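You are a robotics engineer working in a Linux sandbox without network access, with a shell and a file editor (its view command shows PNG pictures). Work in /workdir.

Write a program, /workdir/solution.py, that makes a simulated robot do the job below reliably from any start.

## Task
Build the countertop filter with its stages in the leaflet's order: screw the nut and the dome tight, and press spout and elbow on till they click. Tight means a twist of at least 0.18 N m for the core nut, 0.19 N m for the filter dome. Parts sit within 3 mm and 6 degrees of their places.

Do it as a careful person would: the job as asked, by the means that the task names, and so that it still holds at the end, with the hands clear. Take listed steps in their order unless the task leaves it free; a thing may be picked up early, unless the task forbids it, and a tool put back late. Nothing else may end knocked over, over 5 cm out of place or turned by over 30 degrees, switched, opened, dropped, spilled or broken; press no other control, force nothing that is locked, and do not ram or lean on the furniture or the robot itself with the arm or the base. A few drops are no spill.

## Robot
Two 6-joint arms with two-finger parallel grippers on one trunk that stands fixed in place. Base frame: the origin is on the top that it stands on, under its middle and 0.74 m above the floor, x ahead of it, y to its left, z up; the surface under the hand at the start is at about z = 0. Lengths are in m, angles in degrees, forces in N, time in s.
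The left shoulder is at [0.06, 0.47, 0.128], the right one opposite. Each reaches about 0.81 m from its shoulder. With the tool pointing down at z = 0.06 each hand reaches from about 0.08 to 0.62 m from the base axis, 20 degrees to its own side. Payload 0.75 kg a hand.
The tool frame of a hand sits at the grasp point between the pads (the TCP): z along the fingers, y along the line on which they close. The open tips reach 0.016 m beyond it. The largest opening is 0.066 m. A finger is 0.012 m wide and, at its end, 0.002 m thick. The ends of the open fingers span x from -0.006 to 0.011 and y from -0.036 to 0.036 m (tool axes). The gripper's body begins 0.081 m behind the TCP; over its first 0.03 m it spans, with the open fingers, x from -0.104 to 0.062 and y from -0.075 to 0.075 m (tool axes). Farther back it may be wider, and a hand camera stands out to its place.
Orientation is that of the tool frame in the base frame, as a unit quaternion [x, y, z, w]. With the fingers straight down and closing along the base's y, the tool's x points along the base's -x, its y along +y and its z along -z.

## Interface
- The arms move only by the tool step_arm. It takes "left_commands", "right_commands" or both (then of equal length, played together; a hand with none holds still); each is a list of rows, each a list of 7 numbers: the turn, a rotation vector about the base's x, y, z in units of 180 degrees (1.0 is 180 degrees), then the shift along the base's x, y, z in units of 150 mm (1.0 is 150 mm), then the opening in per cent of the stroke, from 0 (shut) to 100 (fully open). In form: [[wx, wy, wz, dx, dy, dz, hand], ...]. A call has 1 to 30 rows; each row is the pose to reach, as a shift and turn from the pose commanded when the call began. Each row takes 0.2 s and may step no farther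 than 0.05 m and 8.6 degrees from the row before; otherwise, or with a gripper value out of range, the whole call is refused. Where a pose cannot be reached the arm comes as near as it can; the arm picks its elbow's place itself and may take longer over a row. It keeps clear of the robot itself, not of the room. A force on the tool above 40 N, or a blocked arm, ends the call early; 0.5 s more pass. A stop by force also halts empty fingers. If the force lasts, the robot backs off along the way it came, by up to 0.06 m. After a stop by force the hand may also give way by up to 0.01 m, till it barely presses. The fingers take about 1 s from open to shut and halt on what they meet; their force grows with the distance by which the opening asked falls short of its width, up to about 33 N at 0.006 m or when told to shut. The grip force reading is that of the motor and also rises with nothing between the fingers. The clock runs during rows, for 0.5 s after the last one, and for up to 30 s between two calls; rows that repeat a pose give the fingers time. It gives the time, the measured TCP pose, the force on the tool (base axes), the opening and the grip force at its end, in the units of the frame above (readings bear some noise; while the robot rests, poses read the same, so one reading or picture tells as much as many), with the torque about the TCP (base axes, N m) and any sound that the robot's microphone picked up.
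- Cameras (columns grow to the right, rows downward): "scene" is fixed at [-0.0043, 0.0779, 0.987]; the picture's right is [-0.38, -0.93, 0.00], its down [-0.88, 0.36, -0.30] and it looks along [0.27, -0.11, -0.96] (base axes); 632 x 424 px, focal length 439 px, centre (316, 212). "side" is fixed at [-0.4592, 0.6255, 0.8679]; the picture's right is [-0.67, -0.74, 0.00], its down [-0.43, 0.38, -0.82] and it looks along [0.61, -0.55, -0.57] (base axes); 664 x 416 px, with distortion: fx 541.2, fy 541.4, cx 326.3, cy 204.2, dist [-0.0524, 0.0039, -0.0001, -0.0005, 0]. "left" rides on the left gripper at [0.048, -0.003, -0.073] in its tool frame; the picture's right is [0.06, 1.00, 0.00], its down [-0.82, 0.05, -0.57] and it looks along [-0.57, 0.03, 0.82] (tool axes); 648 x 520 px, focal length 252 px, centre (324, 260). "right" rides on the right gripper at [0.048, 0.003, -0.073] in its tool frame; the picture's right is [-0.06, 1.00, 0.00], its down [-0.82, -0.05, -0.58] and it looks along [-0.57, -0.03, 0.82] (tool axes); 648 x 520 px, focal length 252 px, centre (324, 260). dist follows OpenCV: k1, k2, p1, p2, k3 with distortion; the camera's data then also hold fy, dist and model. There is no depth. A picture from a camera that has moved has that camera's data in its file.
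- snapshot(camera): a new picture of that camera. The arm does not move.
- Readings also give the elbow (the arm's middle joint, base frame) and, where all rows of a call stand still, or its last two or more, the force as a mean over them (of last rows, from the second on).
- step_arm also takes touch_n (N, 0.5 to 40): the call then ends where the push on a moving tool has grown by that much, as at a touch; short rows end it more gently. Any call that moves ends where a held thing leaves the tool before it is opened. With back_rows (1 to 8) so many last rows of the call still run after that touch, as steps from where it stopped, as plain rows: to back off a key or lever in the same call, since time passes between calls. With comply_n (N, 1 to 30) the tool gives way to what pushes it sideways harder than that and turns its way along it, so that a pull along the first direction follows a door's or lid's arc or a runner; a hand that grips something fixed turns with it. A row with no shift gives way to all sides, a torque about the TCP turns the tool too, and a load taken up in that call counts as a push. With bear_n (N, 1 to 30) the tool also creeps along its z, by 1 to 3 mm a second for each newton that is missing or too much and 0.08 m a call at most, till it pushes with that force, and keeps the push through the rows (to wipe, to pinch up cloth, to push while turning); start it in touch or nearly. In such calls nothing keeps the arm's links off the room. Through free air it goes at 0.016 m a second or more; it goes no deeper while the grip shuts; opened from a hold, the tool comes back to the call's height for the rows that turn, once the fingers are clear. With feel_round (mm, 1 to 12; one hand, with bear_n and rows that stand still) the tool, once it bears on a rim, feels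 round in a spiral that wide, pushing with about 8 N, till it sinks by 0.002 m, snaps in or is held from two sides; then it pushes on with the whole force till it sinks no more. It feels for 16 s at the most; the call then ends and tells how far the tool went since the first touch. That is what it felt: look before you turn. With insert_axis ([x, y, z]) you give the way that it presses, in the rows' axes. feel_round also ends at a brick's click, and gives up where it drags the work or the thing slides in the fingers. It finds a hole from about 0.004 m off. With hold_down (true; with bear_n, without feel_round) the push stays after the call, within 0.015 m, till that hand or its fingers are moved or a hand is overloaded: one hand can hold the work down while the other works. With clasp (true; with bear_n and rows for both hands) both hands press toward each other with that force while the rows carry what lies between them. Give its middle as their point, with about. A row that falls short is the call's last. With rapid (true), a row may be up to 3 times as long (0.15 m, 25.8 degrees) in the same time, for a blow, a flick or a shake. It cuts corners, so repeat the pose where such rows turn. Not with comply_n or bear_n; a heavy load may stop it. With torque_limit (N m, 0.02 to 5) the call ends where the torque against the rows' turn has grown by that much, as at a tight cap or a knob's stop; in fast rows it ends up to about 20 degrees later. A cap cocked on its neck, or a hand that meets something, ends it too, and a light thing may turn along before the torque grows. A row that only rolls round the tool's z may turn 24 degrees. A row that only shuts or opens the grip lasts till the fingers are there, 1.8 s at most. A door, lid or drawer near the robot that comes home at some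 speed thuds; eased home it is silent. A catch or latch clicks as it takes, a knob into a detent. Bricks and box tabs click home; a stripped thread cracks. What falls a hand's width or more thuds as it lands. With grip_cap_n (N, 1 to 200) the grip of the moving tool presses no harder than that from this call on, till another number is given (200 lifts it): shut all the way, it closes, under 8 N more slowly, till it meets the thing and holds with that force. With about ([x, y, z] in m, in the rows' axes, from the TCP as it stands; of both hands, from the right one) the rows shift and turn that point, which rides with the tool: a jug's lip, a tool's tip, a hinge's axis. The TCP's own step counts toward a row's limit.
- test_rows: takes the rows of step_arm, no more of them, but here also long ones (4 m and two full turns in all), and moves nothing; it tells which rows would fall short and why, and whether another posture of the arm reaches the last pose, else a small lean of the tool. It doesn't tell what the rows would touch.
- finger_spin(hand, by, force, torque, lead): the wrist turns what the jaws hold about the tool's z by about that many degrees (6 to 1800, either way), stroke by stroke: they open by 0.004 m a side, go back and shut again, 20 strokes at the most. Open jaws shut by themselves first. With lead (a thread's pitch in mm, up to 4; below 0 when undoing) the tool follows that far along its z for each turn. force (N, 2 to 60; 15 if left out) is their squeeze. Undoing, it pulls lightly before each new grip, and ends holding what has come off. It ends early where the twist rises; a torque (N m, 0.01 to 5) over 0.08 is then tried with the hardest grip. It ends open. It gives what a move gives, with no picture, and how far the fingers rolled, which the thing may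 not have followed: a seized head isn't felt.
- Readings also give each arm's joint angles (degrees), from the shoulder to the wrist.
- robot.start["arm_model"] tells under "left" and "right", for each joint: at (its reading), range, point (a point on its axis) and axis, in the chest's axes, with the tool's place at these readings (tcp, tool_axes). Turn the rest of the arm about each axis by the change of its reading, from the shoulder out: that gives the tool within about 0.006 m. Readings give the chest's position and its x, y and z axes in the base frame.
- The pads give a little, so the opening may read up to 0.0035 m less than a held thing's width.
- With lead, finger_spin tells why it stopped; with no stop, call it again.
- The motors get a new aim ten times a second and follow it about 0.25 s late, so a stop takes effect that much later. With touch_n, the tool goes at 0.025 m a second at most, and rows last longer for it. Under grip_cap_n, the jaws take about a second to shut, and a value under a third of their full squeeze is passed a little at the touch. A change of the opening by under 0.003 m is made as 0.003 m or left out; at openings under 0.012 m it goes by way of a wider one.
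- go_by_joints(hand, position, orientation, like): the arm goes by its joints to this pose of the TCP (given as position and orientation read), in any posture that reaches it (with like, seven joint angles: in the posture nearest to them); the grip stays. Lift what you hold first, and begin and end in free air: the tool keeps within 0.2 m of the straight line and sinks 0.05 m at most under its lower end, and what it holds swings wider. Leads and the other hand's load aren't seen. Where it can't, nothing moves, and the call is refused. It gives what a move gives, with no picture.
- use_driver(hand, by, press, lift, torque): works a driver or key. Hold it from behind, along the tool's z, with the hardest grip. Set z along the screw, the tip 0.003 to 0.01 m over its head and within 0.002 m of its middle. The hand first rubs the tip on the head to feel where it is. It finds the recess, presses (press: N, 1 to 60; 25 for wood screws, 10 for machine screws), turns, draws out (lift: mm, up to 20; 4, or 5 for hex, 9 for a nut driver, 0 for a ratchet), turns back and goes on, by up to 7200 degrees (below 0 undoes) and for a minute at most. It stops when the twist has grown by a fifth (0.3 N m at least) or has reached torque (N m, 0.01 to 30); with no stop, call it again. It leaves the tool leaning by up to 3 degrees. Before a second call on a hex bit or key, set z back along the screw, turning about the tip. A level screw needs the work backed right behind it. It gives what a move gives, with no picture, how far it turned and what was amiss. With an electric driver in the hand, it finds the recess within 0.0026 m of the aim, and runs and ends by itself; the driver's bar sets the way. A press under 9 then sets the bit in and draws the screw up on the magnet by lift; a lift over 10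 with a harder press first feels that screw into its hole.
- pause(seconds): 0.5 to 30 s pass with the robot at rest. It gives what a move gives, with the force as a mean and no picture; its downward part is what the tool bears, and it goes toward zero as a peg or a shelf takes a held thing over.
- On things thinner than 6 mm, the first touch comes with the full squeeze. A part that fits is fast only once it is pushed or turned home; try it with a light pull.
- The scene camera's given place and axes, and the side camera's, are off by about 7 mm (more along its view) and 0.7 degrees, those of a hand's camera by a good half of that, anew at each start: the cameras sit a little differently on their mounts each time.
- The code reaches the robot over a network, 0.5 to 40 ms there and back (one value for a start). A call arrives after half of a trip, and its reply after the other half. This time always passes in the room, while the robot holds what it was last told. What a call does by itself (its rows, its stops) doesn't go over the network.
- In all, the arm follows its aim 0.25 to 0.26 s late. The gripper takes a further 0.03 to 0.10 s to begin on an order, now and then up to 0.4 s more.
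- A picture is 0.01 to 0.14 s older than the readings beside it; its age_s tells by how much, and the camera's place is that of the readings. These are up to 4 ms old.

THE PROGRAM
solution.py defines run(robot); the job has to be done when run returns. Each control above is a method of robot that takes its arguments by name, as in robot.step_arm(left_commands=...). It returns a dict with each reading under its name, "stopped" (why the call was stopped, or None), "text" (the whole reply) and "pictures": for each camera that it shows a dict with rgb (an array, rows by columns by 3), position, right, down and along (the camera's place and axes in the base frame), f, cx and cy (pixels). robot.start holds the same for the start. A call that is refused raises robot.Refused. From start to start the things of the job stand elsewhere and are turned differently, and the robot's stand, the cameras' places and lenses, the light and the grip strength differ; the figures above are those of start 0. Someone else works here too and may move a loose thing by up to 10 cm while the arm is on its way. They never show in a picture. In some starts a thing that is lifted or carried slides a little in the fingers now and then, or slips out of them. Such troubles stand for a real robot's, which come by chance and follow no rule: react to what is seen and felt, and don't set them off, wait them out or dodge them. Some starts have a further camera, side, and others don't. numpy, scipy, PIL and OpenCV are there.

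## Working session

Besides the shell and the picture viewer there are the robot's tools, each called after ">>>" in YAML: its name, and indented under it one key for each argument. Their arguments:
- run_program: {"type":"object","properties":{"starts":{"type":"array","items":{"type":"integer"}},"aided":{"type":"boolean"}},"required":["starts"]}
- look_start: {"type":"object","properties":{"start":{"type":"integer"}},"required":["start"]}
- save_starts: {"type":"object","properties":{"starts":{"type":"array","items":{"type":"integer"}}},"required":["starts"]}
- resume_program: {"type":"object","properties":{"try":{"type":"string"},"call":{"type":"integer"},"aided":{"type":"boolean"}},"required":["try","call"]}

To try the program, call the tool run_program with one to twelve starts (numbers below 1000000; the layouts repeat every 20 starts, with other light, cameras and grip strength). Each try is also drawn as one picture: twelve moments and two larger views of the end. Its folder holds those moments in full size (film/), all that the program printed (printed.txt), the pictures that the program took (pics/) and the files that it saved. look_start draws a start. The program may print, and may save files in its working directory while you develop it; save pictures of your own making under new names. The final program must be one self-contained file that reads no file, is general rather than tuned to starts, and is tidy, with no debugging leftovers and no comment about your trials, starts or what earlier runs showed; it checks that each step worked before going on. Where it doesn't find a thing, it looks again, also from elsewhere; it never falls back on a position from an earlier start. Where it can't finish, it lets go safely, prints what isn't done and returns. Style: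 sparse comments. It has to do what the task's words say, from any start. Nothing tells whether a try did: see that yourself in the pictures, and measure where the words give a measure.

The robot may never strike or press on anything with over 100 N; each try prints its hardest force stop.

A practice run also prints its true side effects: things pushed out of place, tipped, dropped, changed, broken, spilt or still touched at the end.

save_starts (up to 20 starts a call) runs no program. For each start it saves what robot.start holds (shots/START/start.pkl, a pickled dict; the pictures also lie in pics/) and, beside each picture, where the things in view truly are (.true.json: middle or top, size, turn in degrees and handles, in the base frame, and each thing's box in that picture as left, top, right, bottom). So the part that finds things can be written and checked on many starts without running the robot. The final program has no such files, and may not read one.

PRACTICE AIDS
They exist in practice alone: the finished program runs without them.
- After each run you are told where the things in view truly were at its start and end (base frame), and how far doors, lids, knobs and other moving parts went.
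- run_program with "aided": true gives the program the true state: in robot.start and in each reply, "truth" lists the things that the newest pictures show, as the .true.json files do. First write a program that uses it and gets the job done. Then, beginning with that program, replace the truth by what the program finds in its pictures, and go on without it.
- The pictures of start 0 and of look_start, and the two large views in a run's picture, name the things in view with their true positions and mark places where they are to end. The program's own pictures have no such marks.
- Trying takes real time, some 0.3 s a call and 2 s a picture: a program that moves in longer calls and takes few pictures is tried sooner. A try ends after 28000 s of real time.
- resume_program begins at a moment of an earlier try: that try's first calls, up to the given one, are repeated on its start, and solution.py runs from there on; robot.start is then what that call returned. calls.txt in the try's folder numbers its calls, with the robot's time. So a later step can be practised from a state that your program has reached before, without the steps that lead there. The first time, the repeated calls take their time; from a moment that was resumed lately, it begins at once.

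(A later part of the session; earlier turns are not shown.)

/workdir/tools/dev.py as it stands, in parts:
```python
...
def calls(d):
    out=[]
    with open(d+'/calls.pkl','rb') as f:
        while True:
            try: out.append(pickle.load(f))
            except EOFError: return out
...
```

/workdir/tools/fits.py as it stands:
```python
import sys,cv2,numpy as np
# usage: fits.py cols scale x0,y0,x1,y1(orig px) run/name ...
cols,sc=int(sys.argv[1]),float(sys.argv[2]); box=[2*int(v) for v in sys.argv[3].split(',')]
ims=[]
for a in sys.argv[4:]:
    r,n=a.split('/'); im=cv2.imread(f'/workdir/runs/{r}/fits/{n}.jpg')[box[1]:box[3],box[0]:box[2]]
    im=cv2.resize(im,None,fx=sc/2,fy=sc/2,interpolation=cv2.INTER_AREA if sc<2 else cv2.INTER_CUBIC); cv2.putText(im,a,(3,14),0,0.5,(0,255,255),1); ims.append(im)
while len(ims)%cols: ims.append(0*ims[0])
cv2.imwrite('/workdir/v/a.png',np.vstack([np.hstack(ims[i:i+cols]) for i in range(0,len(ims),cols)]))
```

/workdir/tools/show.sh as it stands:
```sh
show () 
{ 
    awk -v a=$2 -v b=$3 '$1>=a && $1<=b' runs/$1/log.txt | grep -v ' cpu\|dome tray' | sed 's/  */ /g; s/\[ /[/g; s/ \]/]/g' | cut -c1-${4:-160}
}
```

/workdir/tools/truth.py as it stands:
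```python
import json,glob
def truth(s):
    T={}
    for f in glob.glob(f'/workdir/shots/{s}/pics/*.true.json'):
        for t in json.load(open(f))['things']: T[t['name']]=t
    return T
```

View /workdir/v/a.png

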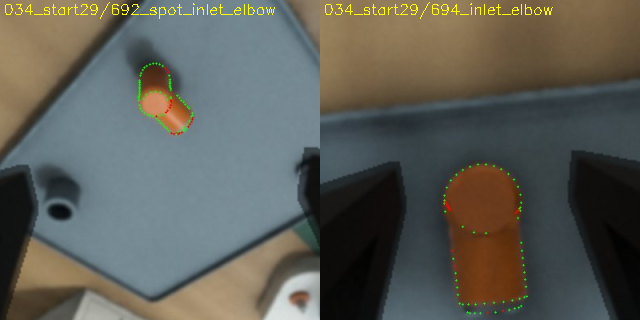

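```bash
cd /workdir; . tools/show.sh; short() { grep -v "stage\|nut\|plate\| base q\|settle\|held q" | awk '{ if ($3=="lower") printf "%s L %s p%s %s %s | ", $1,$4,$6,$7,$8; else if ($3=="misplaced") print $1,"M",$4,$5,$6; else print }' | cut -c1-260; }; for s in 21 35 39; do echo "-- $s"; a=$(grep "dome above" runs/034_start$s/log.txt | head -1 | awk '{print $1}');  b=$(grep "TROUBLE.*dome" runs/034_start$s/log.txt | head -1 | awk '{print $1}'); show 034_start$s $a $((b+3)) | short; done
```

```text
-- 21
454 M [2.18 170.72 0.33]
454 679.0 ===== filter dome above
454 L 36.71 p1.0 [1.48 -0.34] | 455 L 29.77 p0.8 [0.12 -0.58] | 456 L 21.06 p-0.5 [0.05 0.46] | 457 L 13.84 p0.6 [-0.33 0.39] | 458 L 5.93 p0.1 [-0.3 0.71] | 459 L -0.38 p-0.3 [-0.58 0.33] | 459 L 18.62 p-0.3 [-0.58 0.33] | 460 L 0.06 p0.1 [-0.82 -0.54] | 461 
461 L 65.19 p0.1 [-0.76 0.37] | 462 L 42.98 p1.2 [1.43 0.18] | 463 L 18.60 p-0.8 [-0.2 1.19] | 464 L -1.48 p-1.1 [-1.66 0.68] | 465 M [4.72 49.25 1.52]
465 L 20.20 p-1.1 [-1.77 0.74] | 466 L 13.90 p1.2 [0.85 0.15] | 467 L 10.27 p3.1 [-1.03 -1.49] | 468 L 9.88 p8.4 [-2.09 -3.06] | 471 M [2.36 40.85 2.24]
474 L 14.65 p0.3 [-0.31 0.01] | 475 L 9.65 p2.0 [-1.97 -1.12] | 476 L 9.28 p5.2 [-2.44 -1.47] | 479 M [9.99 39.51 4.18]
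480 L 14.42 p-0.3 [-0.06 0.44] | 481 L 10.96 p3.0 [-1.11 -1.75] | 482 L 10.60 p7.9 [-1.75 -3.52] | 485 M [3.97 43.65 2.78]
486 L 15.86 p0.1 [-0.1 -0.14] | 487 L 10.30 p1.6 [0.12 -0.92] | 488 L 9.61 p5.6 [-1.32 -3.04] | 491 M [3.27 41.61 1.62]
492 L 14.20 p0.9 [-0.02 -0.19] | 493 L 9.65 p2.1 [-1.51 -2.2] | 494 L 9.66 p4.9 [-1.83 -2.5] | 494 730.2 TROUBLE the filter dome is held up above its seat
497 736.2 travel right [200.1 -460. 288.] margin 4.0 [13.04 -47.1] 18
-- 35
529 M [0.61 168.98 0.21]
529 756.0 ===== filter dome above
529 L 34.98 p-0.6 [0.09 0.1] | 530 L 29.33 p1.8 [-0.82 0.39] | 531 L 20.28 p-0.8 [-0.79 -0.69] | 532 L 13.77 p1.1 [0.5 0.59] | 533 L 4.93 p-0.6 [-0.04 0.12] | 534 L 0.89 p0.7 [0.89 0.06] | 535 L -2.82 p-2.1 [-0.69 -0.59] | 535 L 16.18 p-2.1 [-0.69 -0.59] | 536
538 L 65.50 p1.0 [-0.35 0.83] | 539 L 43.60 p1.4 [-0.26 1.15] | 540 L 19.11 p-0.6 [0.6 -0.24] | 541 L 0.20 p0.1 [1.05 -0.09] | 542 M [6.96 49.47 2.79]
542 L 20.29 p0.1 [0.87 0.16] | 543 L 10.21 p-1.5 [-1.23 0.19] | 544 L 10.25 p5.7 [-1.99 -1.63] | 547 M [5.34 41.28 2.53]
553 L 12.31 p-0.2 [-0.06 0.48] | 554 L 10.39 p4.4 [-1.41 -1.55] | 555 L 9.91 p6.7 [-0.32 -0.54] | 558 M [0.44 41.38 0.49]
560 L 14.42 p0.4 [-0.47 -0.1] | 561 L 9.57 p3.2 [-0.24 -0.06] | 562 L 9.69 p8.9 [-1.16 -0.39] | 565 M [1.28 40.82 0.98]
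567 L 12.20 p0.0 [0.55 -0.14] | 568 L 10.30 p4.9 [-0.64 -2.44] | 571 M [4.67 44.17 3.]
577 L 15.29 p1.9 [-1.1 -1.7] | 578 L 10.69 p3.7 [1.57 -1.21] | 579 L 10.04 p8.8 [-0.27 -3.44] | 579 818.0 TROUBLE the filter dome is held up above its seat
582 823.9 travel right [199.9 -460.1 288.2] margin 4.0 [15.27 -46.87] 21
-- 39
459 M [0.71 170.01 0.31]
459 708.4 ===== filter dome above
459 L 36.01 p-0.0 [0.32 0.01] | 460 L 28.07 p0.1 [2.04 -0.72] | 461 L 21.65 p1.0 [1.03 0.18] | 462 L 13.32 p-0.2 [-2.93 1.45] | 463 L 8.02 p1.7 [1.85 -0.76] | 464 L -3.97 p-2.6 [0.03 0.26] | 464 L 15.03 p-2.6 [0.03 0.26] | 465 L 1.00 p0.6 [0.67 -0.55] | 466 L 
467 L 63.71 p-0.1 [-0.42 0.88] | 468 L 38.79 p0.1 [0.24 -0.88] | 469 L 14.51 p0.5 [-0.02 -0.65] | 470 L 1.50 p0.9 [0.08 0.15] | 471 L -3.23 p-1.9 [-0.13 0.44] | 472 M [7.39 48.46 2.51]
472 L 19.31 p-1.9 [-0.93 1.58] | 473 L 11.62 p0.2 [-0.86 -0.24] | 474 L 9.98 p4.1 [-0.35 0.05] | 475 L 10.23 p7.1 [-0.2 -0.46] | 478 M [1.41 39.89 0.36]
480 L 14.91 p0.3 [0.58 0.09] | 481 L 10.57 p2.3 [-0.4 -0.17] | 482 L 9.97 p5.5 [-0.88 -1.12] | 485 M [2.47 39.23 0.17]
491 L 12.99 p-0.2 [1.06 0.23] | 492 L 9.76 p3.8 [-1.29 -2.21] | 493 L 9.70 p8.8 [-1.44 -1.78] | 496 M [12.57 44.47 4.64]
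502 L 15.21 p0.6 [0.06 -1.08] | 503 L 10.47 p2.0 [-1.3 0.09] | 504 L 10.39 p4.8 [-1.36 -2.46] | 507 M [3.68 40.9 2.66]
510 L 14.82 p0.5 [0.06 0.14] | 511 L 9.88 p1.8 [-1.28 -0.32] | 512 L 9.78 p4.7 [-1.23 -1.98] | 512 774.2 TROUBLE the filter dome is held up above its seat
515 780.3 travel right [200. -460.1 288.1] margin 4.0 [13.51 -46.92] 19
```

```bash
cd /workdir; . tools/show.sh; show 034_start39 455 515 150 | grep "held q" | cut -c1-140;  python3 tools/fits.py 3 1.25 190,70,460,400 034_start39/459_held 034_start39/472_held 034_start39/478_held 034_start39/485_held 034_start39/496_held 034_start39/507_held
```

```text
456 705.6 held q 0.88 n 152 c 0.53 [0.07 0.05 -0.06] tilt [0.07 0.53] yaw -1.0 turned [-0.53 0.06 -1.]
459 708.4 held q 0.89 n 149 c 0.53 [0.19 -0.17 -0.09] tilt [-0.1 -1.15] yaw 3.0 turned [1.14 -0.13 3.04]
467 718.9 held q 0.76 n 151 c 0.49 [-0.77 0.61 1.7] tilt [-2.87 -0.84] yaw 0.9 turned [0.81 -2.88 0.95]
472 726.8 held q 0.72 n 152 c 0.55 [0.65 -0.08 -2.05] tilt [1.94 -1.81] yaw 8.9 turned [1.96 1.79 8.83]
478 734.1 held q 0.74 n 150 c 0.49 [0.29 -0.16 -0.43] tilt [0.52 -1.6] yaw 5.3 turned [1.62 0.45 5.31]
485 742.2 held q 0.63 n 151 c 0.54 [-0.21 0.05 0.7] tilt [0.81 -1.7] yaw 4.8 turned [1.73 0.74 4.77]
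496 755.7 held q 0.71 n 145 c 0.56 [0.27 -0.33 -1.68] tilt [5.38 -0.81] yaw -1.1 turned [0.75 5.4 -1.16]
507 767.7 held q 0.83 n 132 c 0.55 [-0.18 0.13 0.93] tilt [3.37 -0.95] yaw 1.0 turned [0.97 3.36 0.96]
```

View /workdir/v/a.png

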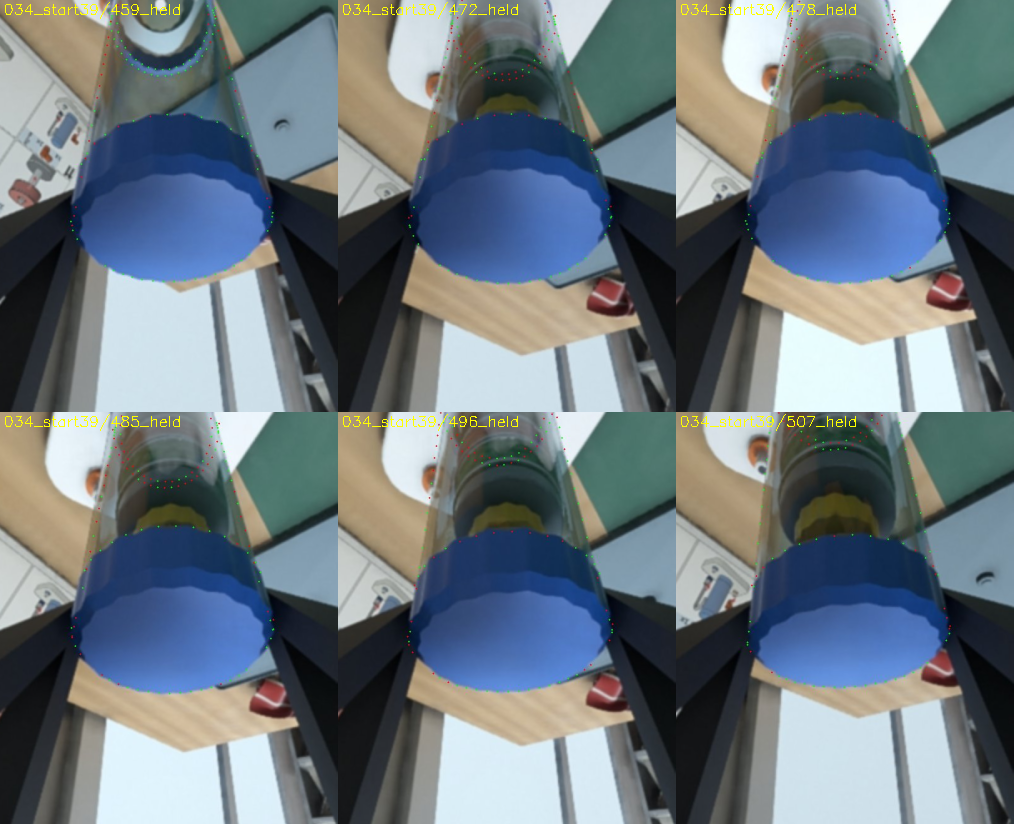

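```bash
cd /workdir; for d in runs/03[0-4]_start*; do [ -f $d/log.txt ] || continue; o=$(awk '/===== filter dome above/{f=1; printf "A "} /dome snug|===== spout| seated q/{f=0} f' $d/log.txt | awk '/misplaced/{gsub(/[\[\]]/," "); printf "M%.1f@%d ", $4,$5} /TROUBLE/{printf "T "} /dome above/{printf "A "}'); g=$(grep "plan filter dome" $d/log.txt | head -1 | sed 's/.*\[ *\([0-9]*\) .*/\1/'); [ -n "$o" ] && echo "$(basename $d) lean#$g $o" | cut -c1-200; done
```

```text
030_start10 lean# 22  49.7 plan filter dome (np.int64(1), np.int64(3)) 0.13 A M0.6@114 M2.3@50 
030_start3 lean# 22  43.4 plan filter dome (np.int64(2), np.int64(5)) 0.09 A M1.8@113 M1.7@49 
030_start5 lean# 22  49.9 plan filter dome (np.int64(0), np.int64(3)) 0.12 A M0.5@115 M2.0@47 
030_start7 lean#402 616.9 plan filter dome (np.int64(0), np.int64(3)) 0.14 A M7.2@115 M3.9@51 
030_start8 lean# 22  50.1 plan filter dome (np.int64(1), np.int64(3)) 0.04 A M1.4@110 M2.5@46 
031_start0 lean#0 A M0.4@115 M16.7@47 
031_start1 lean#0 A M2.6@115 M0.8@49 
031_start10 lean#1 A M2.5@115 M0.7@48 
031_start12 lean#1 A M1.8@114 M2.0@49 
031_start13 lean#1 A M1.6@114 M1.2@49 
031_start14 lean#0 A M1.3@115 M3.3@47 T M66.3@174 M1.2@169 M1.6@169 M1.5@171 M0.2@169 A M2.2@113 M2.6@49 
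031_start16 lean#1 A M3.0@115 M10.6@50 
031_start3 lean#2 A M1.6@116 M1.4@48 
031_start4 lean#1 A M2.3@115 M1.0@50 
031_start5 lean#0 A M1.5@114 M1.4@49 
031_start7 lean#0 A M4.5@114 M10.5@101 
031_start8 lean#1 A M1.8@115 M1.6@47 
033_start1 lean#0 A M1.2@115 M0.6@50 
033_start10 lean#1 A M2.1@110 M0.6@50 
033_start12 lean#1 A M1.6@112 M2.8@49 
033_start13 lean#1 A M1.4@115 M2.3@50 
033_start16 lean#1 A M1.1@115 M0.5@50 
033_start17 lean#2 A M1.0@115 M2.2@49 
033_start19 lean#1 A M0.6@114 M2.3@49 M3.1@38 M1.0@41 
033_start2 lean#1 A M2.2@113 M3.5@49 
033_start3 lean#2 A M0.9@115 M1.6@50 
033_start6 lean#1 A M3.6@113 M1.6@48 
033_start7 lean#0 A M0.9@113 M0.4@48 
033_start8 lean#1 A M1.1@114 M2.3@50 
034_start21 lean#0 A M1.4@115 M4.7@49 M2.4@40 M10.0@39 M4.0@43 M3.3@41 T M55.7@174 M1.5@171 M0.5@168 A M0.3@113 M0.8@47 
034_start22 lean#1 A M4.8@114 M8.6@64 M9.0@65 
034_start23 lean#2 A M4.8@114 M8.0@63 M8.0@66 
034_start29 lean#1 A M4.5@112 M11.5@83 M8.1@88 M6.8@42 M3.7@38 
034_start31 lean#1 A M2.2@114 M8.3@51 M6.0@38 
034_start35 lean#0 A M0.7@115 M7.0@49 M5.3@41 M0.4@41 M1.3@40 M4.7@44 T M60.4@173 M0.8@170 A M4.1@112 M10.8@52 M0.8@42 M7.3@42 M7.2@42 M3.7@42 T 
034_start37 lean#2 A M2.9@114 M1.3@49 
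034_start39 lean#1 A M7.5@113 M7.4@48 M1.4@39 M2.5@39 M12.6@44 M3.7@40 T M56.6@172 M0.4@169 A M1.0@112 M5.4@49 M4.7@39 M4.3@40 M2.9@41 M3.0@41 T M52.4@179 M1.6@169 M1.6@170 M1.6@170 M1.6@170 A M4.9@11
```

```bash
cd /workdir; diff src_033/7_sight.py src/7_sight.py | grep -A28 "see_held\|part.round" | head -60; diff src_033/9_job.py src/9_job.py | head -20; . tools/show.sh; for s in 22 29; do a=$(grep "dome above" runs/034_start$s/log.txt | head -1 | awk '{print $1}'); show 034_start$s $a $((a+22)) | grep "lower\|held\|mispl\| base q" | cut -c1-125; done
```

```text
>         if part.round:
>             pad, shape, grasp = frame(PAD), part.shape, self.grasp
85,86c105,112
<         view.place, shape = inverse(pad) @ arm.mount, Shape(shape.roughness).add(shape, inverse(pad) @ self.grasp)
<         fit = locate(view, shape, np.eye(4), near, far, 1 if part is SPOUT else 2)
---
>         else:
>             shape, grasp = part.top, self.taken
>             pad = frame(PAD) @ turned(Y, heading((grasp @ part.tube)[[2, 0], 2]))
>             roll, slide = (0.01, 3) if part is SPOUT else (0.5 if self.firm else 2.5, 1.2)
>             near, far = spread((0.4, 2, roll), (0.8, 0.3, slide)), spread((0.4, 10, 2 * roll), (2.5, 0.3, 2.7 * slide))
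>         view.free = masked if part is SPOUT else view.bare
>         view.place, shape = inverse(pad) @ arm.mount, Shape(shape.roughness).add(shape, inverse(pad) @ grasp)
>         fit = locate(view, shape, np.eye(4), near, far, 2 if part.round else 1)
90c116,118
<         self.grasp = pad @ fit.pose @ inverse(pad) @ self.grasp
---
>         self.grasp = pad @ fit.pose @ inverse(pad) @ grasp
>         if np.abs(gap(np.eye(4), fit.pose) / near).max() > 4:
>             self.taken = self.grasp
140,141c168,169
<     def spot_spout(self, view, foot):
<         """Where the spout's foot is, near this place, and its pose if the hook shows clearly."""
---
>     def spot_foot(self, view, foot):
>         """Where the spout's foot is: on the base, or in a socket near this place."""
144,158c172,176
<             shape, foot = SPOUT.shape, transform(self.base, SPOUT.seat[:3, 3] + 0.001 * Z)
<         else:
<             fits = (refine(view, SOCKET, pose, spread((0.3, 0.3, 0.01), (3, 3, 1)))
<                     for _, pose in scan(view, SOCKET, foot[:2] - 0.16, foot[:2] + 0.16, SPOUT.rests, [0], 0.003, 3))
<             if not (fit := next((fit for fit in fits if fit.quality > 0.6), None)):
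<                 return foot, None
<             shape, foot = SOCKETED, fit.pose[:3, 3]
<         leans = frame(foot, rotation(np.radians(np.r_[[ORIGIN], 2 * spokes(Z, 8), 4.2 * spokes(Z, 14)])))
<         poses = (leans[:, None] @ turned(Z, np.arange(0, 360, 3.0))).reshape(-1, 4, 4)
<         poses = poses[np.argsort(-match(view, SPOUT.shape, poses, 0.0015, 200))[:12]]
<         fits = [Fit(view, shape, pose, spread((1, 1, 3), 1), pose) for pose in poses]
<         fit = max(fits, key=lambda fit: fit.quality * fit.count)
<         hook = Fit(view, HOOK, fit.pose, spread(0.05, 0.05), fit.pose)
<         note('spot spout', view, fit, 'hook %.2f' % (hook.quality * hook.count / len(HOOK.edges)), 'rel %.1f' % wrap(heading(fit.pose[:, 0]) - heading(self.base[:, 0])))  #D
<         return foot, fit.pose if fit.quality > 0.6 and hook.quality * hook.count > 0.6 * len(HOOK.edges) else None
117c117
<         self.push_plug(arm, part, 0 if part is SPOUT or yaw else 32 if self.firm else 9)
---
>         self.set_plug(arm, part, part is ELBOW and self.firm and not yaw)
122,124c122,124
<     def push_plug(self, arm, part, most):
<         if most and not self.clicked():
<             arm.lower(self.over(part.level - 0.008), most, 0.004, 0)
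---
>     def set_plug(self, arm, part, press):
>         if press and not self.clicked():
>             arm.lower(self.over(part.level - 0.008), 32, 0.004, 0)
149c149
<         for tries in itertools.count():
---
>         for tries in range(4):
154,157d153
<             if self.clicked():
<                 break
<             if tries == 4:
499 736.2 held q 0.76 n 152 c 0.45 [-0.01 0.14 -0.09] tilt [0.02 -0.18] yaw 0.6 turned [0.18 0.02 0.57]
499 736.2 base q 0.88 n 104 c 0.25 [188.55 -39.68 -0.45] tilt [0.14 -0.04] yaw -20.1 moved [-0.35 -0.12 -0.06]
499 736.2 misplaced [0.99 172.64 0.06]
499 736.2 lower 38.64 push 0.1 [0.83 -0.11] [0.02 -0.06 -0.] [2.4 2. -4.4] 57.00
500 738.6 lower 32.61 push 1.4 [0.52 -1.58] [-0.14 0.22 0.03] [3.1 10.7 5.4] 57.00
501 739.9 lower 24.33 push -0.2 [-0.53 1.12] [-0.08 0.12 0.07] [3.4 10.3 5.5] 57.00
502 741.2 lower 17.79 push 1.0 [-0.16 0.46] [-0.11 -0.38 0.09] [1.5 8.8 3.4] 57.00
503 742.5 lower 9.74 push -0.0 [0.02 -0.49] [0.02 0.28 -0.4] [2.7 9. 4.6] 57.00
504 743.9 lower 0.28 push -1.0 [1.57 -0.18] [0.07 -0.17 -0.25] [3.3 11. 4.4] 57.00
504 743.9 lower 19.28 push -1.0 [1.57 -0.18] [0.07 -0.17 -0.25] [3.3 11. 4.4] 57.00
505 745.2 lower 1.06 push 0.8 [0.35 0.75] [0.16 0.02 0.05] [2.4 9.6 3.1] 57.00
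506 746.2 lower 0.08 push -0.1 [-1.38 0.03] [-0. 0. 0.21] [2.6 8.5 3.6] 57.00
507 746.2 held q 0.78 n 150 c 0.44 [-0.19 0.21 0.48] tilt [-1.63 -1.25] yaw 2.6 turned [1.21 -1.66 2.64]
507 746.2 base q 0.69 n 162 c 0.24 [188.73 -39.4 -0.53] tilt [0.18 -0.05] yaw -20.1 moved [0.17 0.28 -0.08]
507 746.2 misplaced [4.84 114.9 1.77]
507 746.2 lower 64.79 push -0.1 [-0.9 0.47] [-1.66 0.61 0.28] [2.6 8.5 3.6] 57.00
508 750.1 lower 39.25 push -0.8 [-1.7 -1.7] [-0.01 0.16 0.02] [0.5 0.9 3.5] 57.00
509 751.4 lower 16.87 push 1.3 [0.01 1.12] [-0.04 -0.17 0.17] [3.4 11.4 2.5] 57.00
510 752.7 lower 12.96 push 8.8 [0.59 -3.66] [-2.3 0.37 -0.04] [1.3 3. 15.6] 57.00
511 752.7 held q 0.70 n 134 c 0.61 [0.47 -0.24 -1.82] tilt [6.75 1.66] yaw -5.3 turned [-1.97 6.69 -5.15]
511 752.7 base q 0.97 n 61 c 0.26 [188.73 -39.35 -0.3] tilt [-0.02 -0.03] yaw -20.3 moved [0. 0.05 0.23]
511 752.7 misplaced [8.55 64.76 4.36]
511 752.7 lower 35.37 push 8.8 [0.15 -3.38] [4.3 -0.7 -0.01] [1.3 3. 15.6] 57.00
512 754.9 lower 34.74 push 10.8 [1.46 0.93] [-0.88 0.07 -0.09] [0.5 3.6 10.9] 57.00
515 757.5 held q 0.77 n 127 c 0.56 [-0.02 -0.2 0.08] tilt [3.35 1.57] yaw -3.7 turned [-1.68 3.3 -3.69]
515 757.5 base q 0.95 n 56 c 0.26 [188.35 -39.51 -0.52] tilt [-0.02 -0.01] yaw -20.3 moved [-0.37 -0.16 -0.22]
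515 757.5 misplaced [8.98 65.49 2.49]
519 762.4 lower 39.02 push 0.5 [0.01 0.07] [-0.09 -0.02 0.14] [2.4 9.7 1.4] 57.00
520 763.7 lower 34.41 push 2.1 [-0.12 -1.55] [-0.84 -0.22 0.19] [0. 1.6 7.6] 57.00
521 765.0 lower 21.92 push -1.9 [0.16 1.45] [0.71 0.3 -0.27] [1.1 0.5 2.9] 57.00
461 738.9 held q 0.77 n 150 c 0.52 [-0.32 0.02 0.34] tilt [0.17 -0.45] yaw 1.4 turned [0.45 0.17 1.42]
461 738.9 base q 0.84 n 124 c 0.23 [296.67 -57.07 -1.33] tilt [-0.52 -0.25] yaw 131.1 moved [0.02 -0.25 0.09]
461 738.9 misplaced [0.78 169.3 0.42]
461 738.9 lower 35.31 push 1.0 [0.43 -0.51] [0.42 0. -0.07] [7.8 12.2 7.6] 56.90
462 741.4 lower 29.15 push 1.2 [0.99 -0.05] [-0.12 0.25 0.04] [6.7 12.8 7.2] 56.90
463 742.8 lower 19.95 push -0.8 [-0.61 0.17] [-0.13 -0.43 0.04] [5.4 12.6 7.1] 56.90
464 744.1 lower 11.23 push -0.4 [-0.59 0.7] [0.4 0.02 0.04] [7.3 10.7 5.7] 56.90
465 745.4 lower 4.17 push 0.6 [0.24 0.46] [-0.16 0.1 -0.1] [7.1 10.7 5.3] 56.90
466 746.7 lower 0.86 push 0.4 [1.06 -1.12] [-0.15 0.12 -0.24] [7.9 10.9 5.9] 56.90
467 747.7 lower 0.86 push 0.3 [0.65 -0.92] [-0.23 0.18 0.02] [4.2 7. 2.6] 56.90
467 747.7 lower 19.86 push 0.3 [0.65 -0.92] [-0.23 0.18 0.02] [4.2 7. 2.6] 56.90
468 749.0 lower 0.91 push 0.6 [-1.28 1.05] [-0.03 -0.28 0.39] [4.9 9.4 3.9] 56.90
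469 749.9 lower -2.12 push -1.4 [0.05 0.38] [0.03 0.22 -0.09] [6.1 10.1 4.5] 56.90
470 749.9 held q 0.73 n 150 c 0.50 [-0.03 -0.47 0.54] tilt [-1.71 0.97] yaw -2.5 turned [-0.93 -1.73 -2.48]
470 749.9 base q 0.63 n 161 c 0.22 [296.82 -56.75 -1.49] tilt [-0.12 -0.29] yaw 131.1 moved [0.16 0.31 -0.16]
470 749.9 misplaced [4.5 112.22 1.81]
470 749.9 lower 62.09 push -1.4 [-0.03 0.71] [-1.5 1.01 -0.] [6.1 10.1 4.5] 56.90
471 753.7 lower 37.83 push 0.5 [0.19 -0.35] [0.11 0.08 -0.1] [1. 1.4 3.2] 56.90
472 755.0 lower 32.03 push 12.3 [0.85 0.69] [-2.04 1.25 -0.08] [3.2 3.5 11.6] 56.90
473 755.0 held q 0.71 n 141 c 0.60 [0.26 0.2 -1.98] tilt [6.06 1.21] yaw -2.9 turned [-1.36 6.04 -2.79]
473 755.0 base q 1.00 n 36 c 0.28 [296.68 -56.7 -1.56] tilt [-0. -0.02] yaw 131.2 moved [-0.14 0.06 -0.07]
473 755.0 misplaced [11.51 83.89 3.73]
473 755.0 lower 54.66 push 12.3 [1.12 0.68] [3.13 -2.03 -0.13] [3.2 3.5 11.6] 56.90
474 757.3 lower 54.73 push 11.0 [1.16 0.81] [-0.45 0.45 -0.22] [3.4 4. 11.3] 56.90
477 760.0 held q 0.77 n 131 c 0.59 [-0.07 0.24 0.21] tilt [2.62 -1.88] yaw 3.6 turned [1.96 2.56 3.59]
477 760.0 base q 1.00 n 34 c 0.27 [296.73 -56.69 -1.54] tilt [0.01 -0.01] yaw 131.2 moved [0.05 0.01 0.01]
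477 760.0 misplaced [8.14 88.93 2.12]
480 763.7 lower 58.38 push -0.1 [-0.14 -0.28] [-0.19 0.35 -0.15] [4.1 5.2 0.4] 56.90
481 765.2 lower 49.76 push -0.0 [1.45 -1.44] [0.06 -0.09 -0.06] [1.1 1. 2.7] 56.90
482 766.6 lower 41.34 push -0.2 [-0.53 1.5] [0.18 -0.17 0.24] [4. 9.4 2.] 56.90
483 767.9 lower 33.51 push 0.1 [0.03 -1.12] [-0.2 -0.07 -0.06] [0.2 0.2 3.5] 56.90
```

```bash
cd /workdir; . tools/show.sh; show 034_start21 650 660 150 | grep -v "settle\|lower"| head -14; echo; show 034_start31 492 508 150 | grep -v "settle\|lower" | head -24; echo; show 034_start23 676 688 170 | grep -v "settle\|lower\|stage"| head -20
```

```text
650 976.0 held q 0.65 n 99 c 0.44 [1.09 0.01 0.07] tilt [0.39 0.18] yaw -0.5 turned [-0.18 0.39 -0.46]
650 976.0 base q 0.61 n 163 c 0.23 [323.24 -119.52 -0.12] tilt [-0.21 0.04] yaw -154.2 moved [0.76 -1.6 -0.42]
650 976.0 misplaced [7.49 57.77 0.7]
653 981.5 held q 0.65 n 98 c 0.46 [0.99 -0.06 -0.] tilt [-0.04 0.12] yaw 0.1 turned [-0.12 -0.04 0.08]
653 981.5 base q 0.54 n 183 c 0.21 [323.1 -119.34 0.12] tilt [0.15 -0.14] yaw -154.4 moved [-0.14 0.18 0.25]
653 981.5 misplaced [0.65 47.22 0.24]
653 981.5 ===== inlet elbow above
657 988.1 held q 0.71 n 99 c 0.48 [0.05 -0.11 0.46] tilt [3.14 -0.1] yaw 1.3 turned [0.14 3.14 1.34]
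657 988.1 base q 0.49 n 150 c 0.23 [323.22 -119.67 -0.02] tilt [0.04 0.02] yaw -154.2 moved [0.12 -0.33 -0.14]
657 988.1 TROUBLE the base is not where it was

500 769.6 grip [318.62 -43.84 180.52] tilt [-0.28 0.92] j5 -163.6 [3.8 13.7 0.2] [0.01, 0.16, -0.1] w 55.0 push 0.0
501 771.1 push [318.23 -44.03 180.43] tilt [-0.18 0.96] j5 -163.7 [3.2 16.1 9.2] [-0.33, -0.11, -0.14] w 55.0 push 8.9
502 777.9 turned [315.83 -42.97 183.61] tilt [0.86 1.57] j5 164.3 [-7. -1.9 -0.8] [0.43, -0.19, 0.09] w 55.0 push 8.9
505 779.7 TRUE filter base [0.308, -0.034, 0.082] yaw 135.00 tilt 0 [0.0, 0.164]
505 779.7 TRUE filter dome [0.308, -0.034, 0.109] yaw -128.00 tilt 0 [0.027, 0.19]
506 779.7 (wide search, near had 0.25)
506 779.7 base q 0.47 n 162 c 0.29 [324.92 -31.97 -1.41] tilt [0.04 0.23] yaw 139.3 moved [2.06 13.7 -0.24]
506 779.7 TROUBLE the base is not where it was

679 1038.8 TRUE filter base [0.211, 0.043, 0.082] yaw -35.00 tilt 0 [0.0, 0.164]
679 1038.8 TRUE inlet elbow [0.164, 0.1, 0.048] yaw -38.00 tilt 4 [0.03, 0.067]
680 1038.8 base q 0.63 n 205 c 0.22 [216.07 48.99 0.92] tilt [0.47 -0.] yaw -35.0 moved [0.24 -0.19 0.09]
680 1038.8 seated q 0.93 n 84 c 0.15 [176.89 100.79 31.33] tilt [-2.72 -0.1] yaw -38.9 off [0.11 -0.17 1.01] [0.19 -2.72 -3.88]
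681 1044.0 askew 3.92
681 1044.0 ===== inlet elbow loose
681 1044.0 come to inlet elbow left [6.47 0.76]
681 1044.0 detour 0.03
681 1044.0 travel right [200. -460. 288.1] margin 0.4 [32.77 50.] 35
683 1057.2 >> step_arm ['the right upper arm leant on something, up to 31 N', 'stopped in row 8 (right hand): the arm was blocked (upper arm on something outside); the co
683 1057.2 TROUBLE the right arm did not get there: stopped in row 8 (right hand): the arm was blocked (upper arm on something outside); the commanded pose is now the mea
685 1059.3 travel right [200. -460. 288.1] margin 25.0 [124.91 50.] 7
687 1061.5 base [215.81 47.44 0.93] -36.06 [0.67, 0.47, 0.42]
687 1061.5 travel right [155.6 15.89 215.72] margin 4.0 [52.01 24.22] 24
```

```bash
cd /workdir; for d in runs/034_start*; do echo -n "$(basename $d): "; grep "TRUE filter base\|===== filter dome$\|===== spout$\|===== inlet elbow$" $d/log.txt | sed 's/[][,]/ /g' | awk '/=====/{printf "| "; next} { if (!n++) {x=$6;y=$7;a=$10}; printf "%d,%d/%d ", ($6-x)*1000, ($7-y)*1000, $10-a }'; echo; done; . tools/show.sh; show 034_start31 455 506 150 | grep "grip \|push \[\|turned \[[0-9]\|seated\|settle" | cut -c1-140 | tail -22
```

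```text
034_start21: 0,0/0 0,0/0 0,0/0 0,0/0 0,0/0 0,0/0 0,0/0 0,0/0 | 0,0/0 0,0/0 0,0/0 0,0/0 | 0,0/0 0,0/0 0,0/0 | 0,0/0 0,0/1 
034_start22: 0,0/0 0,0/0 -1,-1/2 -2,-2/2 -2,-2/2 -2,-2/2 -2,-2/2 -2,-2/2 | -2,-2/3 -2,-2/3 -2,-2/3 -2,-2/3 | -2,-2/3 -2,-2/3 -2,-2/3 | -2,-2/3 -2,-2/3 -2,-2/3 
034_start23: 0,0/0 0,0/0 0,0/0 0,0/0 0,0/0 -2,-2/2 -2,-2/2 -2,-2/3 -3,-2/3 | -3,-3/3 -3,-4/2 -3,-4/2 -3,-4/2 | -3,-4/2 -3,-4/2 -3,-4/2 | -3,-4/2 -3,-4/2 -3,-4/2 
034_start24: 
034_start26: 
034_start28: 
034_start29: 0,0/0 0,0/0 0,0/0 0,0/0 0,0/0 0,0/0 0,0/0 0,0/0 | 0,0/1 0,0/1 0,0/2 0,0/2 | | 0,0/2 0,0/2 0,0/2 | 0,0/2 | | | 
034_start31: 0,0/0 0,0/0 0,0/0 0,0/0 0,0/0 0,0/0 0,0/0 0,0/0 | -1,1/-1 -4,11/-13 -4,11/-13 -4,11/-13 | -4,11/-13 -4,11/-13 -4,11/-13 | -4,11/-13 -4,11/-13 
034_start32: 
034_start35: 0,0/0 0,0/0 0,0/0 0,0/0 0,0/0 0,0/0 0,0/0 0,0/0 | 0,-2/1 -1,-3/2 -1,-3/2 -1,-3/2 | -1,-3/2 -1,-3/2 -1,-3/2 | -1,-3/2 -1,-3/2 -1,-3/2 
034_start37: 0,0/0 0,0/0 0,0/0 0,0/0 0,0/0 0,0/0 0,0/0 0,-1/0 | -1,-1/0 -1,2/-2 -4,4/-5 -4,4/-5 | -4,4/-5 -4,4/-5 -4,4/-5 | -4,4/-5 -4,4/-5 -4,4/-5 
034_start39: 0,0/0 0,0/0 0,0/0 0,0/0 0,0/0 0,0/0 0,0/0 0,0/0 | | 0,0/0 0,0/0 0,0/0 -2,2/-3 | -2,2/-3 -2,2/-3 -2,2/-3 | | -2,2/-3 -2,2/-3 -2,2/-3 
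460 719.4 settle 5 [0.71 1.48 2.77] [0.47 0.09 -0.16]
469 728.9 seated q 0.93 n 55 c 0.35 [322.77 -47.1 31.43] tilt [-0. -0.] yaw 146.8 off [-0.42 -1.31 8.19] [0. -0. -0.]
471 732.5 settle 2 [0.52 -0.47 1.33] [0.06 -0.09 -0.33]
476 738.4 settle 3 [-0.1 -0.07 0.39] [0.06 0.09 -0.4]
478 740.8 grip [323.05 -47.71 183.06] tilt [0.16 0.09] j5 -164.2 [4.5 7. 1.9] [-0.24, 0.07, -0.01] w 56.2 push 0.0
479 742.3 push [323.05 -47.71 182.96] tilt [0.16 0.09] j5 -164.2 [2.7 2.4 9.3] [-0.07, 0.03, -0.01] w 56.2 push 8.9
480 748.3 turned [323.75 -48.52 179.09] tilt [1.04 -0.19] j5 164.6 [-6.2 -8. -0.4] [0.0, -0.83, 0.12] w 55.9 push 8.9
484 750.2 seated q 0.98 n 52 c 0.79 [322.77 -46.06 27.] tilt [-0. -0.] yaw 146.2 off [-0.09 -0.39 4.16] [0. -0. -0.]
490 756.7 settle 5 [2.43 -0.27 -0.58] [0.01 -0.09 -0.25]
498 766.8 settle 5 [0.91 -1.05 2.89] [-0.53 -0.01 -0.05]
500 769.6 grip [318.62 -43.84 180.52] tilt [-0.28 0.92] j5 -163.6 [3.8 13.7 0.2] [0.01, 0.16, -0.1] w 55.0 push 0.0
501 771.1 push [318.23 -44.03 180.43] tilt [-0.18 0.96] j5 -163.7 [3.2 16.1 9.2] [-0.33, -0.11, -0.14] w 55.0 push 8.9
502 777.9 turned [315.83 -42.97 183.61] tilt [0.86 1.57] j5 164.3 [-7. -1.9 -0.8] [0.43, -0.19, 0.09] w 55.0 push 8.9
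```

```bash
cd /workdir; grep -h "leant\|blocked" runs/0[23]*/log.txt | cut -c1-200 | head; grep -l "leant" runs/*/log.txt; cat > /tmp/a.py <<'E'
import sys; sys.path.insert(0,'/workdir/tools')
from dev import *
C=calls('/workdir/runs/034_start23')
for i in range(680,687):
    n,k,r=C[i]
    print(i,n,{x:r.get(x) for x in ('right_position','right_joint angles','right_elbow','right_force')})
    if n=='step_arm': print(len(k.get('right_commands',[])), np.array(k.get('right_commands',[[0]*7]))[:9].round(2) if i==683 else '')
E
python3 /tmp/a.py; cat runs/034_start23/printed.txt | head; ls runs/034_start23/film
```

```text
259 399.4       >> step_arm ['the right upper arm leant on something, up to 39 N', 'hardest press of base, trunk or arm so far: 34 N', 'stopped in row 12 (right hand): the arm was blocked (upper arm o
683 1057.2       >> step_arm ['the right upper arm leant on something, up to 31 N', 'stopped in row 8 (right hand): the arm was blocked (upper arm on something outside); the commanded pose is now the 
683 1057.2 TROUBLE the right arm did not get there: stopped in row 8 (right hand): the arm was blocked (upper arm on something outside); the commanded pose is now the measured one
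135 239.5       >> step_arm ['the left forearm leant on something, up to 12 N']
136 240.4       >> step_arm ['the left forearm leant on something, up to 5 N']
137 271.3       >> step_arm ['the left forearm leant on something, up to 6 N']
138 272.1       >> step_arm ['the left forearm leant on something, up to 6 N']
139 273.6       >> step_arm ['the left wrist leant on something, up to 13 N', 'stopped in row 5 (left hand): the arm was blocked (hand on something outside); the commanded pose is now the measured one
139 273.6 TROUBLE the left arm was stopped: stopped in row 5 (left hand): the arm was blocked (hand on something outside); the commanded pose is now the measured one
runs/020_start0/log.txt
runs/034_start23/log.txt
runs/034_start32/log.txt
680 snapshot {'right_position': None, 'right_joint angles': None, 'right_elbow': None, 'right_force': None}
681 step_arm {'right_position': [0.1318, 0.0917, 0.141], 'right_joint angles': [87.9, 43.3, 0.0, 41.4, -15.0, 90.5, -59.8], 'right_elbow': [0.0692, -0.221, 0.3059], 'right_force': [0.7, 0.4, -4.2]}
6 
682 step_arm {'right_position': [0.2931, -0.2565, 0.3342], 'right_joint angles': [47.6, -9.1, 0.0, 80.2, -8.3, 103.1, -27.2], 'right_elbow': [0.068, -0.4618, 0.434], 'right_force': [4.8, 6.0, 6.0]}
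19 
683 step_arm {'right_position': [0.2462, -0.3853, 0.3061], 'right_joint angles': [31.6, -27.7, 0.0, 101.6, -7.5, 105.5, -9.6], 'right_elbow': [-0.0139, -0.5148, 0.4209], 'right_force': [-4.2, -3.0, -5.2]}
18 [[ 0.    0.   -0.03 -0.03 -0.16 -0.06 47.88]
 [ 0.    0.01 -0.06 -0.08 -0.31 -0.06 47.88]
 [ 0.    0.01 -0.09 -0.13 -0.46 -0.07 47.88]
 [ 0.01  0.01 -0.12 -0.19 -0.59 -0.09 47.88]
 [ 0.01  0.01 -0.15 -0.26 -0.72 -0.11 47.88]
 [ 0.01  0.01 -0.18 -0.33 -0.84 -0.14 47.88]
 [ 0.01  0.01 -0.21 -0.41 -0.95 -0.18 47.88]
 [ 0.01  0.01 -0.23 -0.5  -1.06 -0.22 47.88]
 [ 0.01  0.01 -0.26 -0.59 -1.15 -0.27 47.88]]
684 step_arm {'right_position': [0.2464, -0.3851, 0.3063], 'right_joint angles': [31.6, -27.6, 0.0, 101.6, -7.5, 105.5, -9.6], 'right_elbow': [-0.0139, -0.5148, 0.4209], 'right_force': [-2.9, -2.6, -5.8]}
0 
685 step_arm {'right_position': [0.2465, -0.385, 0.3064], 'right_joint angles': [31.6, -27.6, 0.0, 101.6, -7.5, 105.5, -9.6], 'right_elbow': [-0.0139, -0.5148, 0.4209], 'right_force': [-2.8, -1.7, -4.8]}
2 
686 step_arm {'right_position': [0.1931, -0.4649, 0.2955], 'right_joint angles': [2.6, -41.0, 0.0, 111.2, -0.3, 109.0, -1.7], 'right_elbow': [-0.0922, -0.4771, 0.393], 'right_force': [2.6, 0.9, 3.7]}
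8 
00_0s.png
01_44s.png
02_83s.png
03_119s.png
04_174s.png
05_249s.png
06_385s.png
07_541s.png
08_701s.png
09_820s.png
10_960s.png
11_1112s.png
```

```bash
cd /workdir; cat > /tmp/a.py <<'E'
import sys; sys.path.insert(0,'/workdir/tools')
from dev import *
import glob
C=calls('/workdir/runs/020_start0')
for i in range(259,261):
    n,k,r=C[i]
    print(i,n,{x:r.get(x) for x in ('right_position','right_joint angles','right_elbow','right_force')})
# extreme elbow places seen without contact, per layout
for d in sorted(glob.glob('/workdir/runs/03[34]_start*')):
    try: C=calls(d)
    except Exception as e: continue
    E=np.array([r['right_elbow'] for n,k,r in C if 'right_elbow' in r]); L=np.array([r['left_elbow'] for n,k,r in C if 'left_elbow' in r])
    print(d[-11:], E[E[:,1].argmin()], E[E[:,0].argmin()], '|', L[L[:,1].argmax()])
E
python3 /tmp/a.py; ls shots/3/pics shots/0/pics; python3 - <<'E'
import cv2,numpy as np,glob
a=cv2.imread('/workdir/runs/034_start23/film/11_1112s.png'); print(a.shape)
b=cv2.imread('/workdir/start0/pics/000_side.png')
h=480
cv2.imwrite('/workdir/v/a.png',np.hstack([cv2.resize(x,(x.shape[1]*h//x.shape[0],h)) for x in (a,b)]))
E
```

```text
shots/0/pics:
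000_left.json
000_left.png
000_left.true.json
000_right.json
000_right.png
000_right.true.json
000_scene.json
000_scene.png
000_scene.true.json
000_side.json
000_side.png
000_side.true.json

shots/3/pics:
000_left.json
000_left.png
000_left.true.json
000_right.json
000_right.png
000_right.true.json
000_scene.json
000_scene.png
000_scene.true.json
000_side.json
000_side.png
000_side.true.json
(400, 640, 3)Traceback (most recent call last):
  File "/tmp/a.py", line 6, in <module>
    n,k,r=C[i]
          ~^^^
IndexError: list index out of range
```

View /workdir/v/a.png

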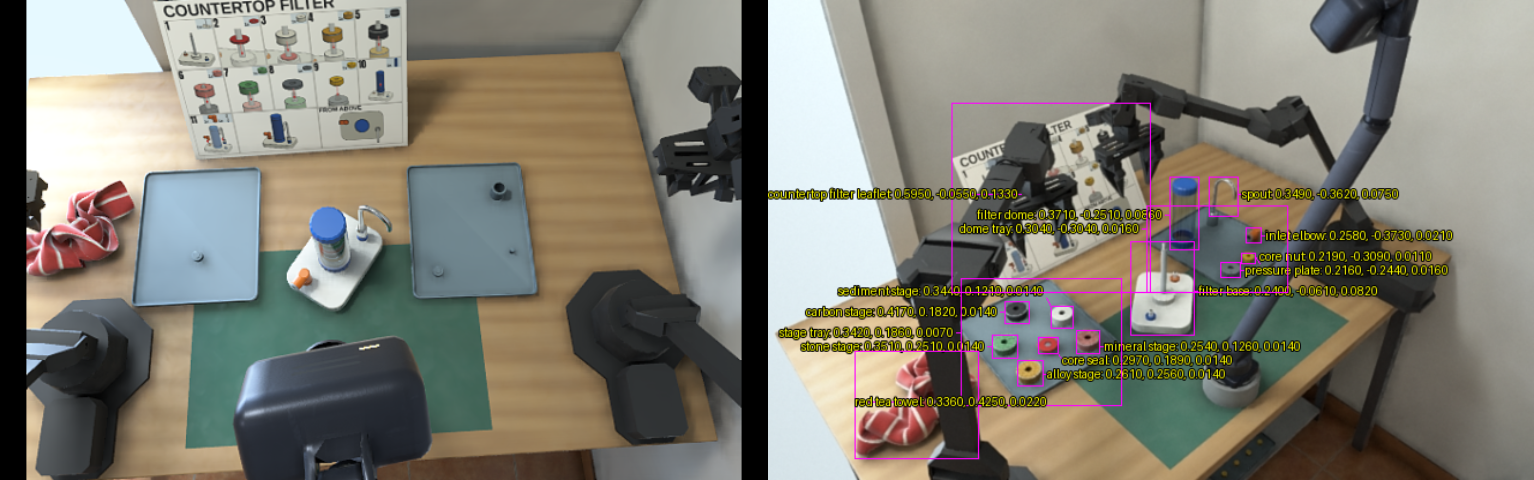

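```bash
cd /workdir; cat > /tmp/a.py <<'E'
import sys; sys.path.insert(0,'/workdir/tools')
from dev import *
import glob
C=calls('/workdir/runs/020_start0')
for i,(n,k,r) in enumerate(C):
    if 'leant' in r['text']: print(i,n,{x:r.get(x) for x in ('right_position','right_joint angles','right_elbow','right_force')})
for d in sorted(glob.glob('/workdir/runs/03[34]_start*')):
    try: C=calls(d)
    except Exception as e: continue
    I=[i for i,(n,k,r) in enumerate(C) if 'right_elbow' in r]
    E=np.array([C[i][2]['right_elbow'] for i in I]); L=np.array([C[i][2]['left_elbow'] for i in I]); j=E[:,1].argmin()
    print(d[-11:], (1000*E[j]).round(), I[j], (1000*np.array(C[I[j]][2]['right_position'])).round(), (E[:,1]<-0.495).sum(), '|', (1000*L[L[:,1].argmax()]).round())
E
python3 /tmp/a.py
```

```text
224 step_arm {'right_position': [0.1372, -0.3143, 0.2586], 'right_joint angles': [97.2, -45.0, 0.0, 125.4, -28.8, 93.0, 76.6], 'right_elbow': [0.0809, -0.639, 0.3821], 'right_force': [-0.7, 2.3, 1.6]}
/033_start1 [-131. -497.  365.] 19 [ 219. -396.  289.] 1 | [-87. 479. 396.]
033_start10 [ -18. -516.  420.] 156 [ 342. -381.  129.] 3 | [-87. 492. 396.]
033_start12 [  43. -488.  433.] 19 [ 258. -253.  293.] 0 | [-87. 483. 396.]
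033_start13 [ -83. -509.  396.] 161 [ 202. -442.  288.] 36 | [-87. 482. 396.]
033_start16 [-130. -482.  367.] 246 [ 215. -432.  203.] 0 | [-87. 481. 396.]
033_start17 [  32. -495.  432.] 19 [ 270. -299.  297.] 0 | [-88. 481. 396.]
033_start19 [ -90. -498.  393.] 348 [ 188. -459.  295.] 1 | [-87. 481. 396.]
/033_start2 [ -55. -483.  411.] 130 [ 290. -389.  280.] 0 | [-86. 481. 396.]
/033_start3 [ -86. -482.  397.] 2 [ 200. -459.  291.] 0 | [  8. 494. 428.]
/033_start6 [  27. -498.  431.] 19 [ 260. -298.  297.] 1 | [-87. 482. 396.]
/033_start7 [ -37. -491.  417.] 116 [ 302. -397.  268.] 0 | [-87. 482. 396.]
/033_start8 [ -90. -481.  394.] 2 [ 196. -459.  291.] 0 | [-90. 480. 395.]
034_start21 [  25. -491.  431.] 299 [ 234. -361.   50.] 0 | [  7. 550. 418.]
034_start22 [ -94. -492.  391.] 690 [ 186. -458.  288.] 0 | [-79. 624. 353.]
034_start23 [ -14. -515.  421.] 683 [ 246. -385.  306.] 3 | [-49. 616. 374.]
034_start24 [ -87. -481.  396.] 2 [ 198. -460.  290.] 0 | [ 29. 511. 430.]
034_start26 [ -88. -480.  396.] 2 [ 198. -459.  290.] 0 | [ 27. 515. 429.]
034_start28 [  54. -484.  434.] 295 [ 192. -139.  227.] 0 | [-41. 565. 401.]
034_start29 [  45. -497.  432.] 799 [ 238. -348.  109.] 2 | [-27. 560. 407.]
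034_start31 [ -86. -481.  397.] 2 [ 199. -459.  291.] 0 | [-26. 578. 401.]
034_start32 [ -88. -481.  396.] 7 [ 198. -459.  288.] 0 | [ -5. 532. 420.]
034_start35 [ -98. -487.  389.] 871 [ 185. -451.  298.] 0 | [-17. 559. 411.]
034_start37 [  29. -498.  431.] 267 [ 265. -304.  303.] 2 | [-13. 561. 411.]
034_start39 [ -70. -500.  403.] 902 [ 206. -449.  297.] 3 | [-28. 575. 401.]
```

```bash
cd /workdir; . tools/show.sh; show 034_start24 30 50 150 | grep "lower\|mispl\|held\|TROUB" | cut -c1-130; for d in runs/03[0-3]_start*; do a=$(grep -n "core seal above" $d/log.txt 2>/dev/null| head -1 | cut -d: -f1); [ -z "$a" ] && continue; echo -n "$(basename $d) "; tail -n +$a $d/log.txt | grep "lower\|misplaced" | sed 's/  */ /g; s/\[ /[/g; s/ \]/]/g' | awk '{ if ($3=="lower") {printf "L%.1f/%.0f %s %s|", $4,$6,$7,$8; if ($4<3) exit} else if (n++>0 || 1) m=$4 }' | cut -c1-250; echo; done
```

```text
 32 71.5 held q 0.95 n 76 c 0.50 [-0.08 -0.01 0.14] tilt [-0.07 0.01] yaw 0.0 turned [-0.01 -0.07 0.01]
 32 71.5 misplaced [0.97 169.42 0.32]
 35 74.2 held q 0.87 n 76 c 0.39 [0.04 0.02 -0.01] tilt [-0.03 -0.08] yaw -0.1 turned [0.08 -0.03 -0.06]
 35 74.2 misplaced [0.06 152.56 0.16]
 35 74.2 lower 18.56 push -0.2 [-0.05 0.05] [-0.01 -0.16 -0.35] [1.1 -1.1 3.3] 35.90
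 36 76.2 lower 13.44 push 0.8 [0.2 0.45] [-0.09 -0.18 -0.22] [-1.6 3.4 5.5] 35.90
 37 77.5 lower 12.84 push 2.4 [0.12 0.5] [0.59 -0.05 0.15] [0.4 1.6 11.7] 35.50
 38 78.8 lower 12.36 push 2.5 [0.29 0.68] [0.6 0.28 0.1] [1. 1.9 12.6] 35.50
 39 80.0 lower 11.40 push 4.3 [0.6 1.25] [0.4 0.14 -0.29] [-3.8 8.1 11.4] 35.20
 40 81.4 lower 9.02 push 5.9 [0.67 1.65] [0.41 0.25 0.01] [-2.8 4.7 18.3] 34.80
 41 82.5 lower 8.54 push 10.4 [0.46 1.46] [0.44 0.28 0.08] [-3.5 5.4 18.6] 34.40
 42 82.5 held q 0.82 n 55 c 0.25 [-1.04 -0.34 -0.43] tilt [25.84 4.29] yaw 2.1 turned [-3.77 26.94 2.85]
 42 82.5 misplaced [1.17 144.27 26.87]
 42 82.5 TROUBLE the seal does not go onto the core
 46 89.7 TROUBLE the left arm did not get there: stopped in row 8 (left hand): the force on the tool passed its limit at 40 N (the
030_start0 L19.4/1 [-0.24 0.3]|L14.1/0 [-0.02 0.37]|L12.1/2 [-0.31 0.64]|L11.7/4 [-0.39 0.93]|L11.7/8 [-0.45 0.9]|L11.6/8 [-0.3 0.95]|L11.2/11 [-0.11 1.09]|L4.8/13 [0.19 0.06]|L-1.3/12 [-0.26 0.31]|

030_start16 L20.6/0 [0.04 -0.23]|L16.0/1 [-0.93 0.8]|L12.1/1 [-0.03 1.02]|L11.4/3 [0.1 1.14]|L11.3/7 [0.21 1.21]|L10.1/10 [0.33 1.41]|L3.3/10 [0.72 0.39]|L-1.1/9 [1.2 0.97]|

030_start7 L19.1/-0 [0.17 0.08]|L16.1/2 [-1.15 2.1]|L13.5/2 [-0.83 1.35]|L11.8/2 [0.11 0.32]|L11.5/5 [0.16 0.42]|L10.1/9 [0.25 0.41]|L6.2/10 [0.2 0.38]|L0.1/10 [0.22 0.03]|

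031_start0 L20.2/0 [-0.19 0.06]|L16.1/1 [-0.52 -0.7]|L13.0/1 [0.42 -0.39]|L11.9/2 [0.34 0.07]|L11.0/2 [-0.11 1.07]|L10.8/6 [-0.18 1.28]|L2.9/6 [-0.11 1.46]|

031_start16 L20.4/0 [-0.54 -0.31]|L14.6/0 [0.48 0.08]|L12.4/2 [0.51 1.3]|L11.4/2 [-0.05 1.32]|L10.7/4 [-0.08 1.33]|L9.7/6 [-0.07 1.42]|L-0.6/6 [0.41 0.56]|

031_start7 L17.1/-1 [-0.01 -0.13]|L13.0/1 [-1.52 0.64]|L13.0/3 [-1.14 0.58]|L11.3/7 [-0.68 0.28]|L9.6/9 [0.08 0.46]|L9.9/9 [-0.1 0.9]|L7.8/11 [-0.67 0.43]|L2.6/13 [-0.43 -0.15]|
```

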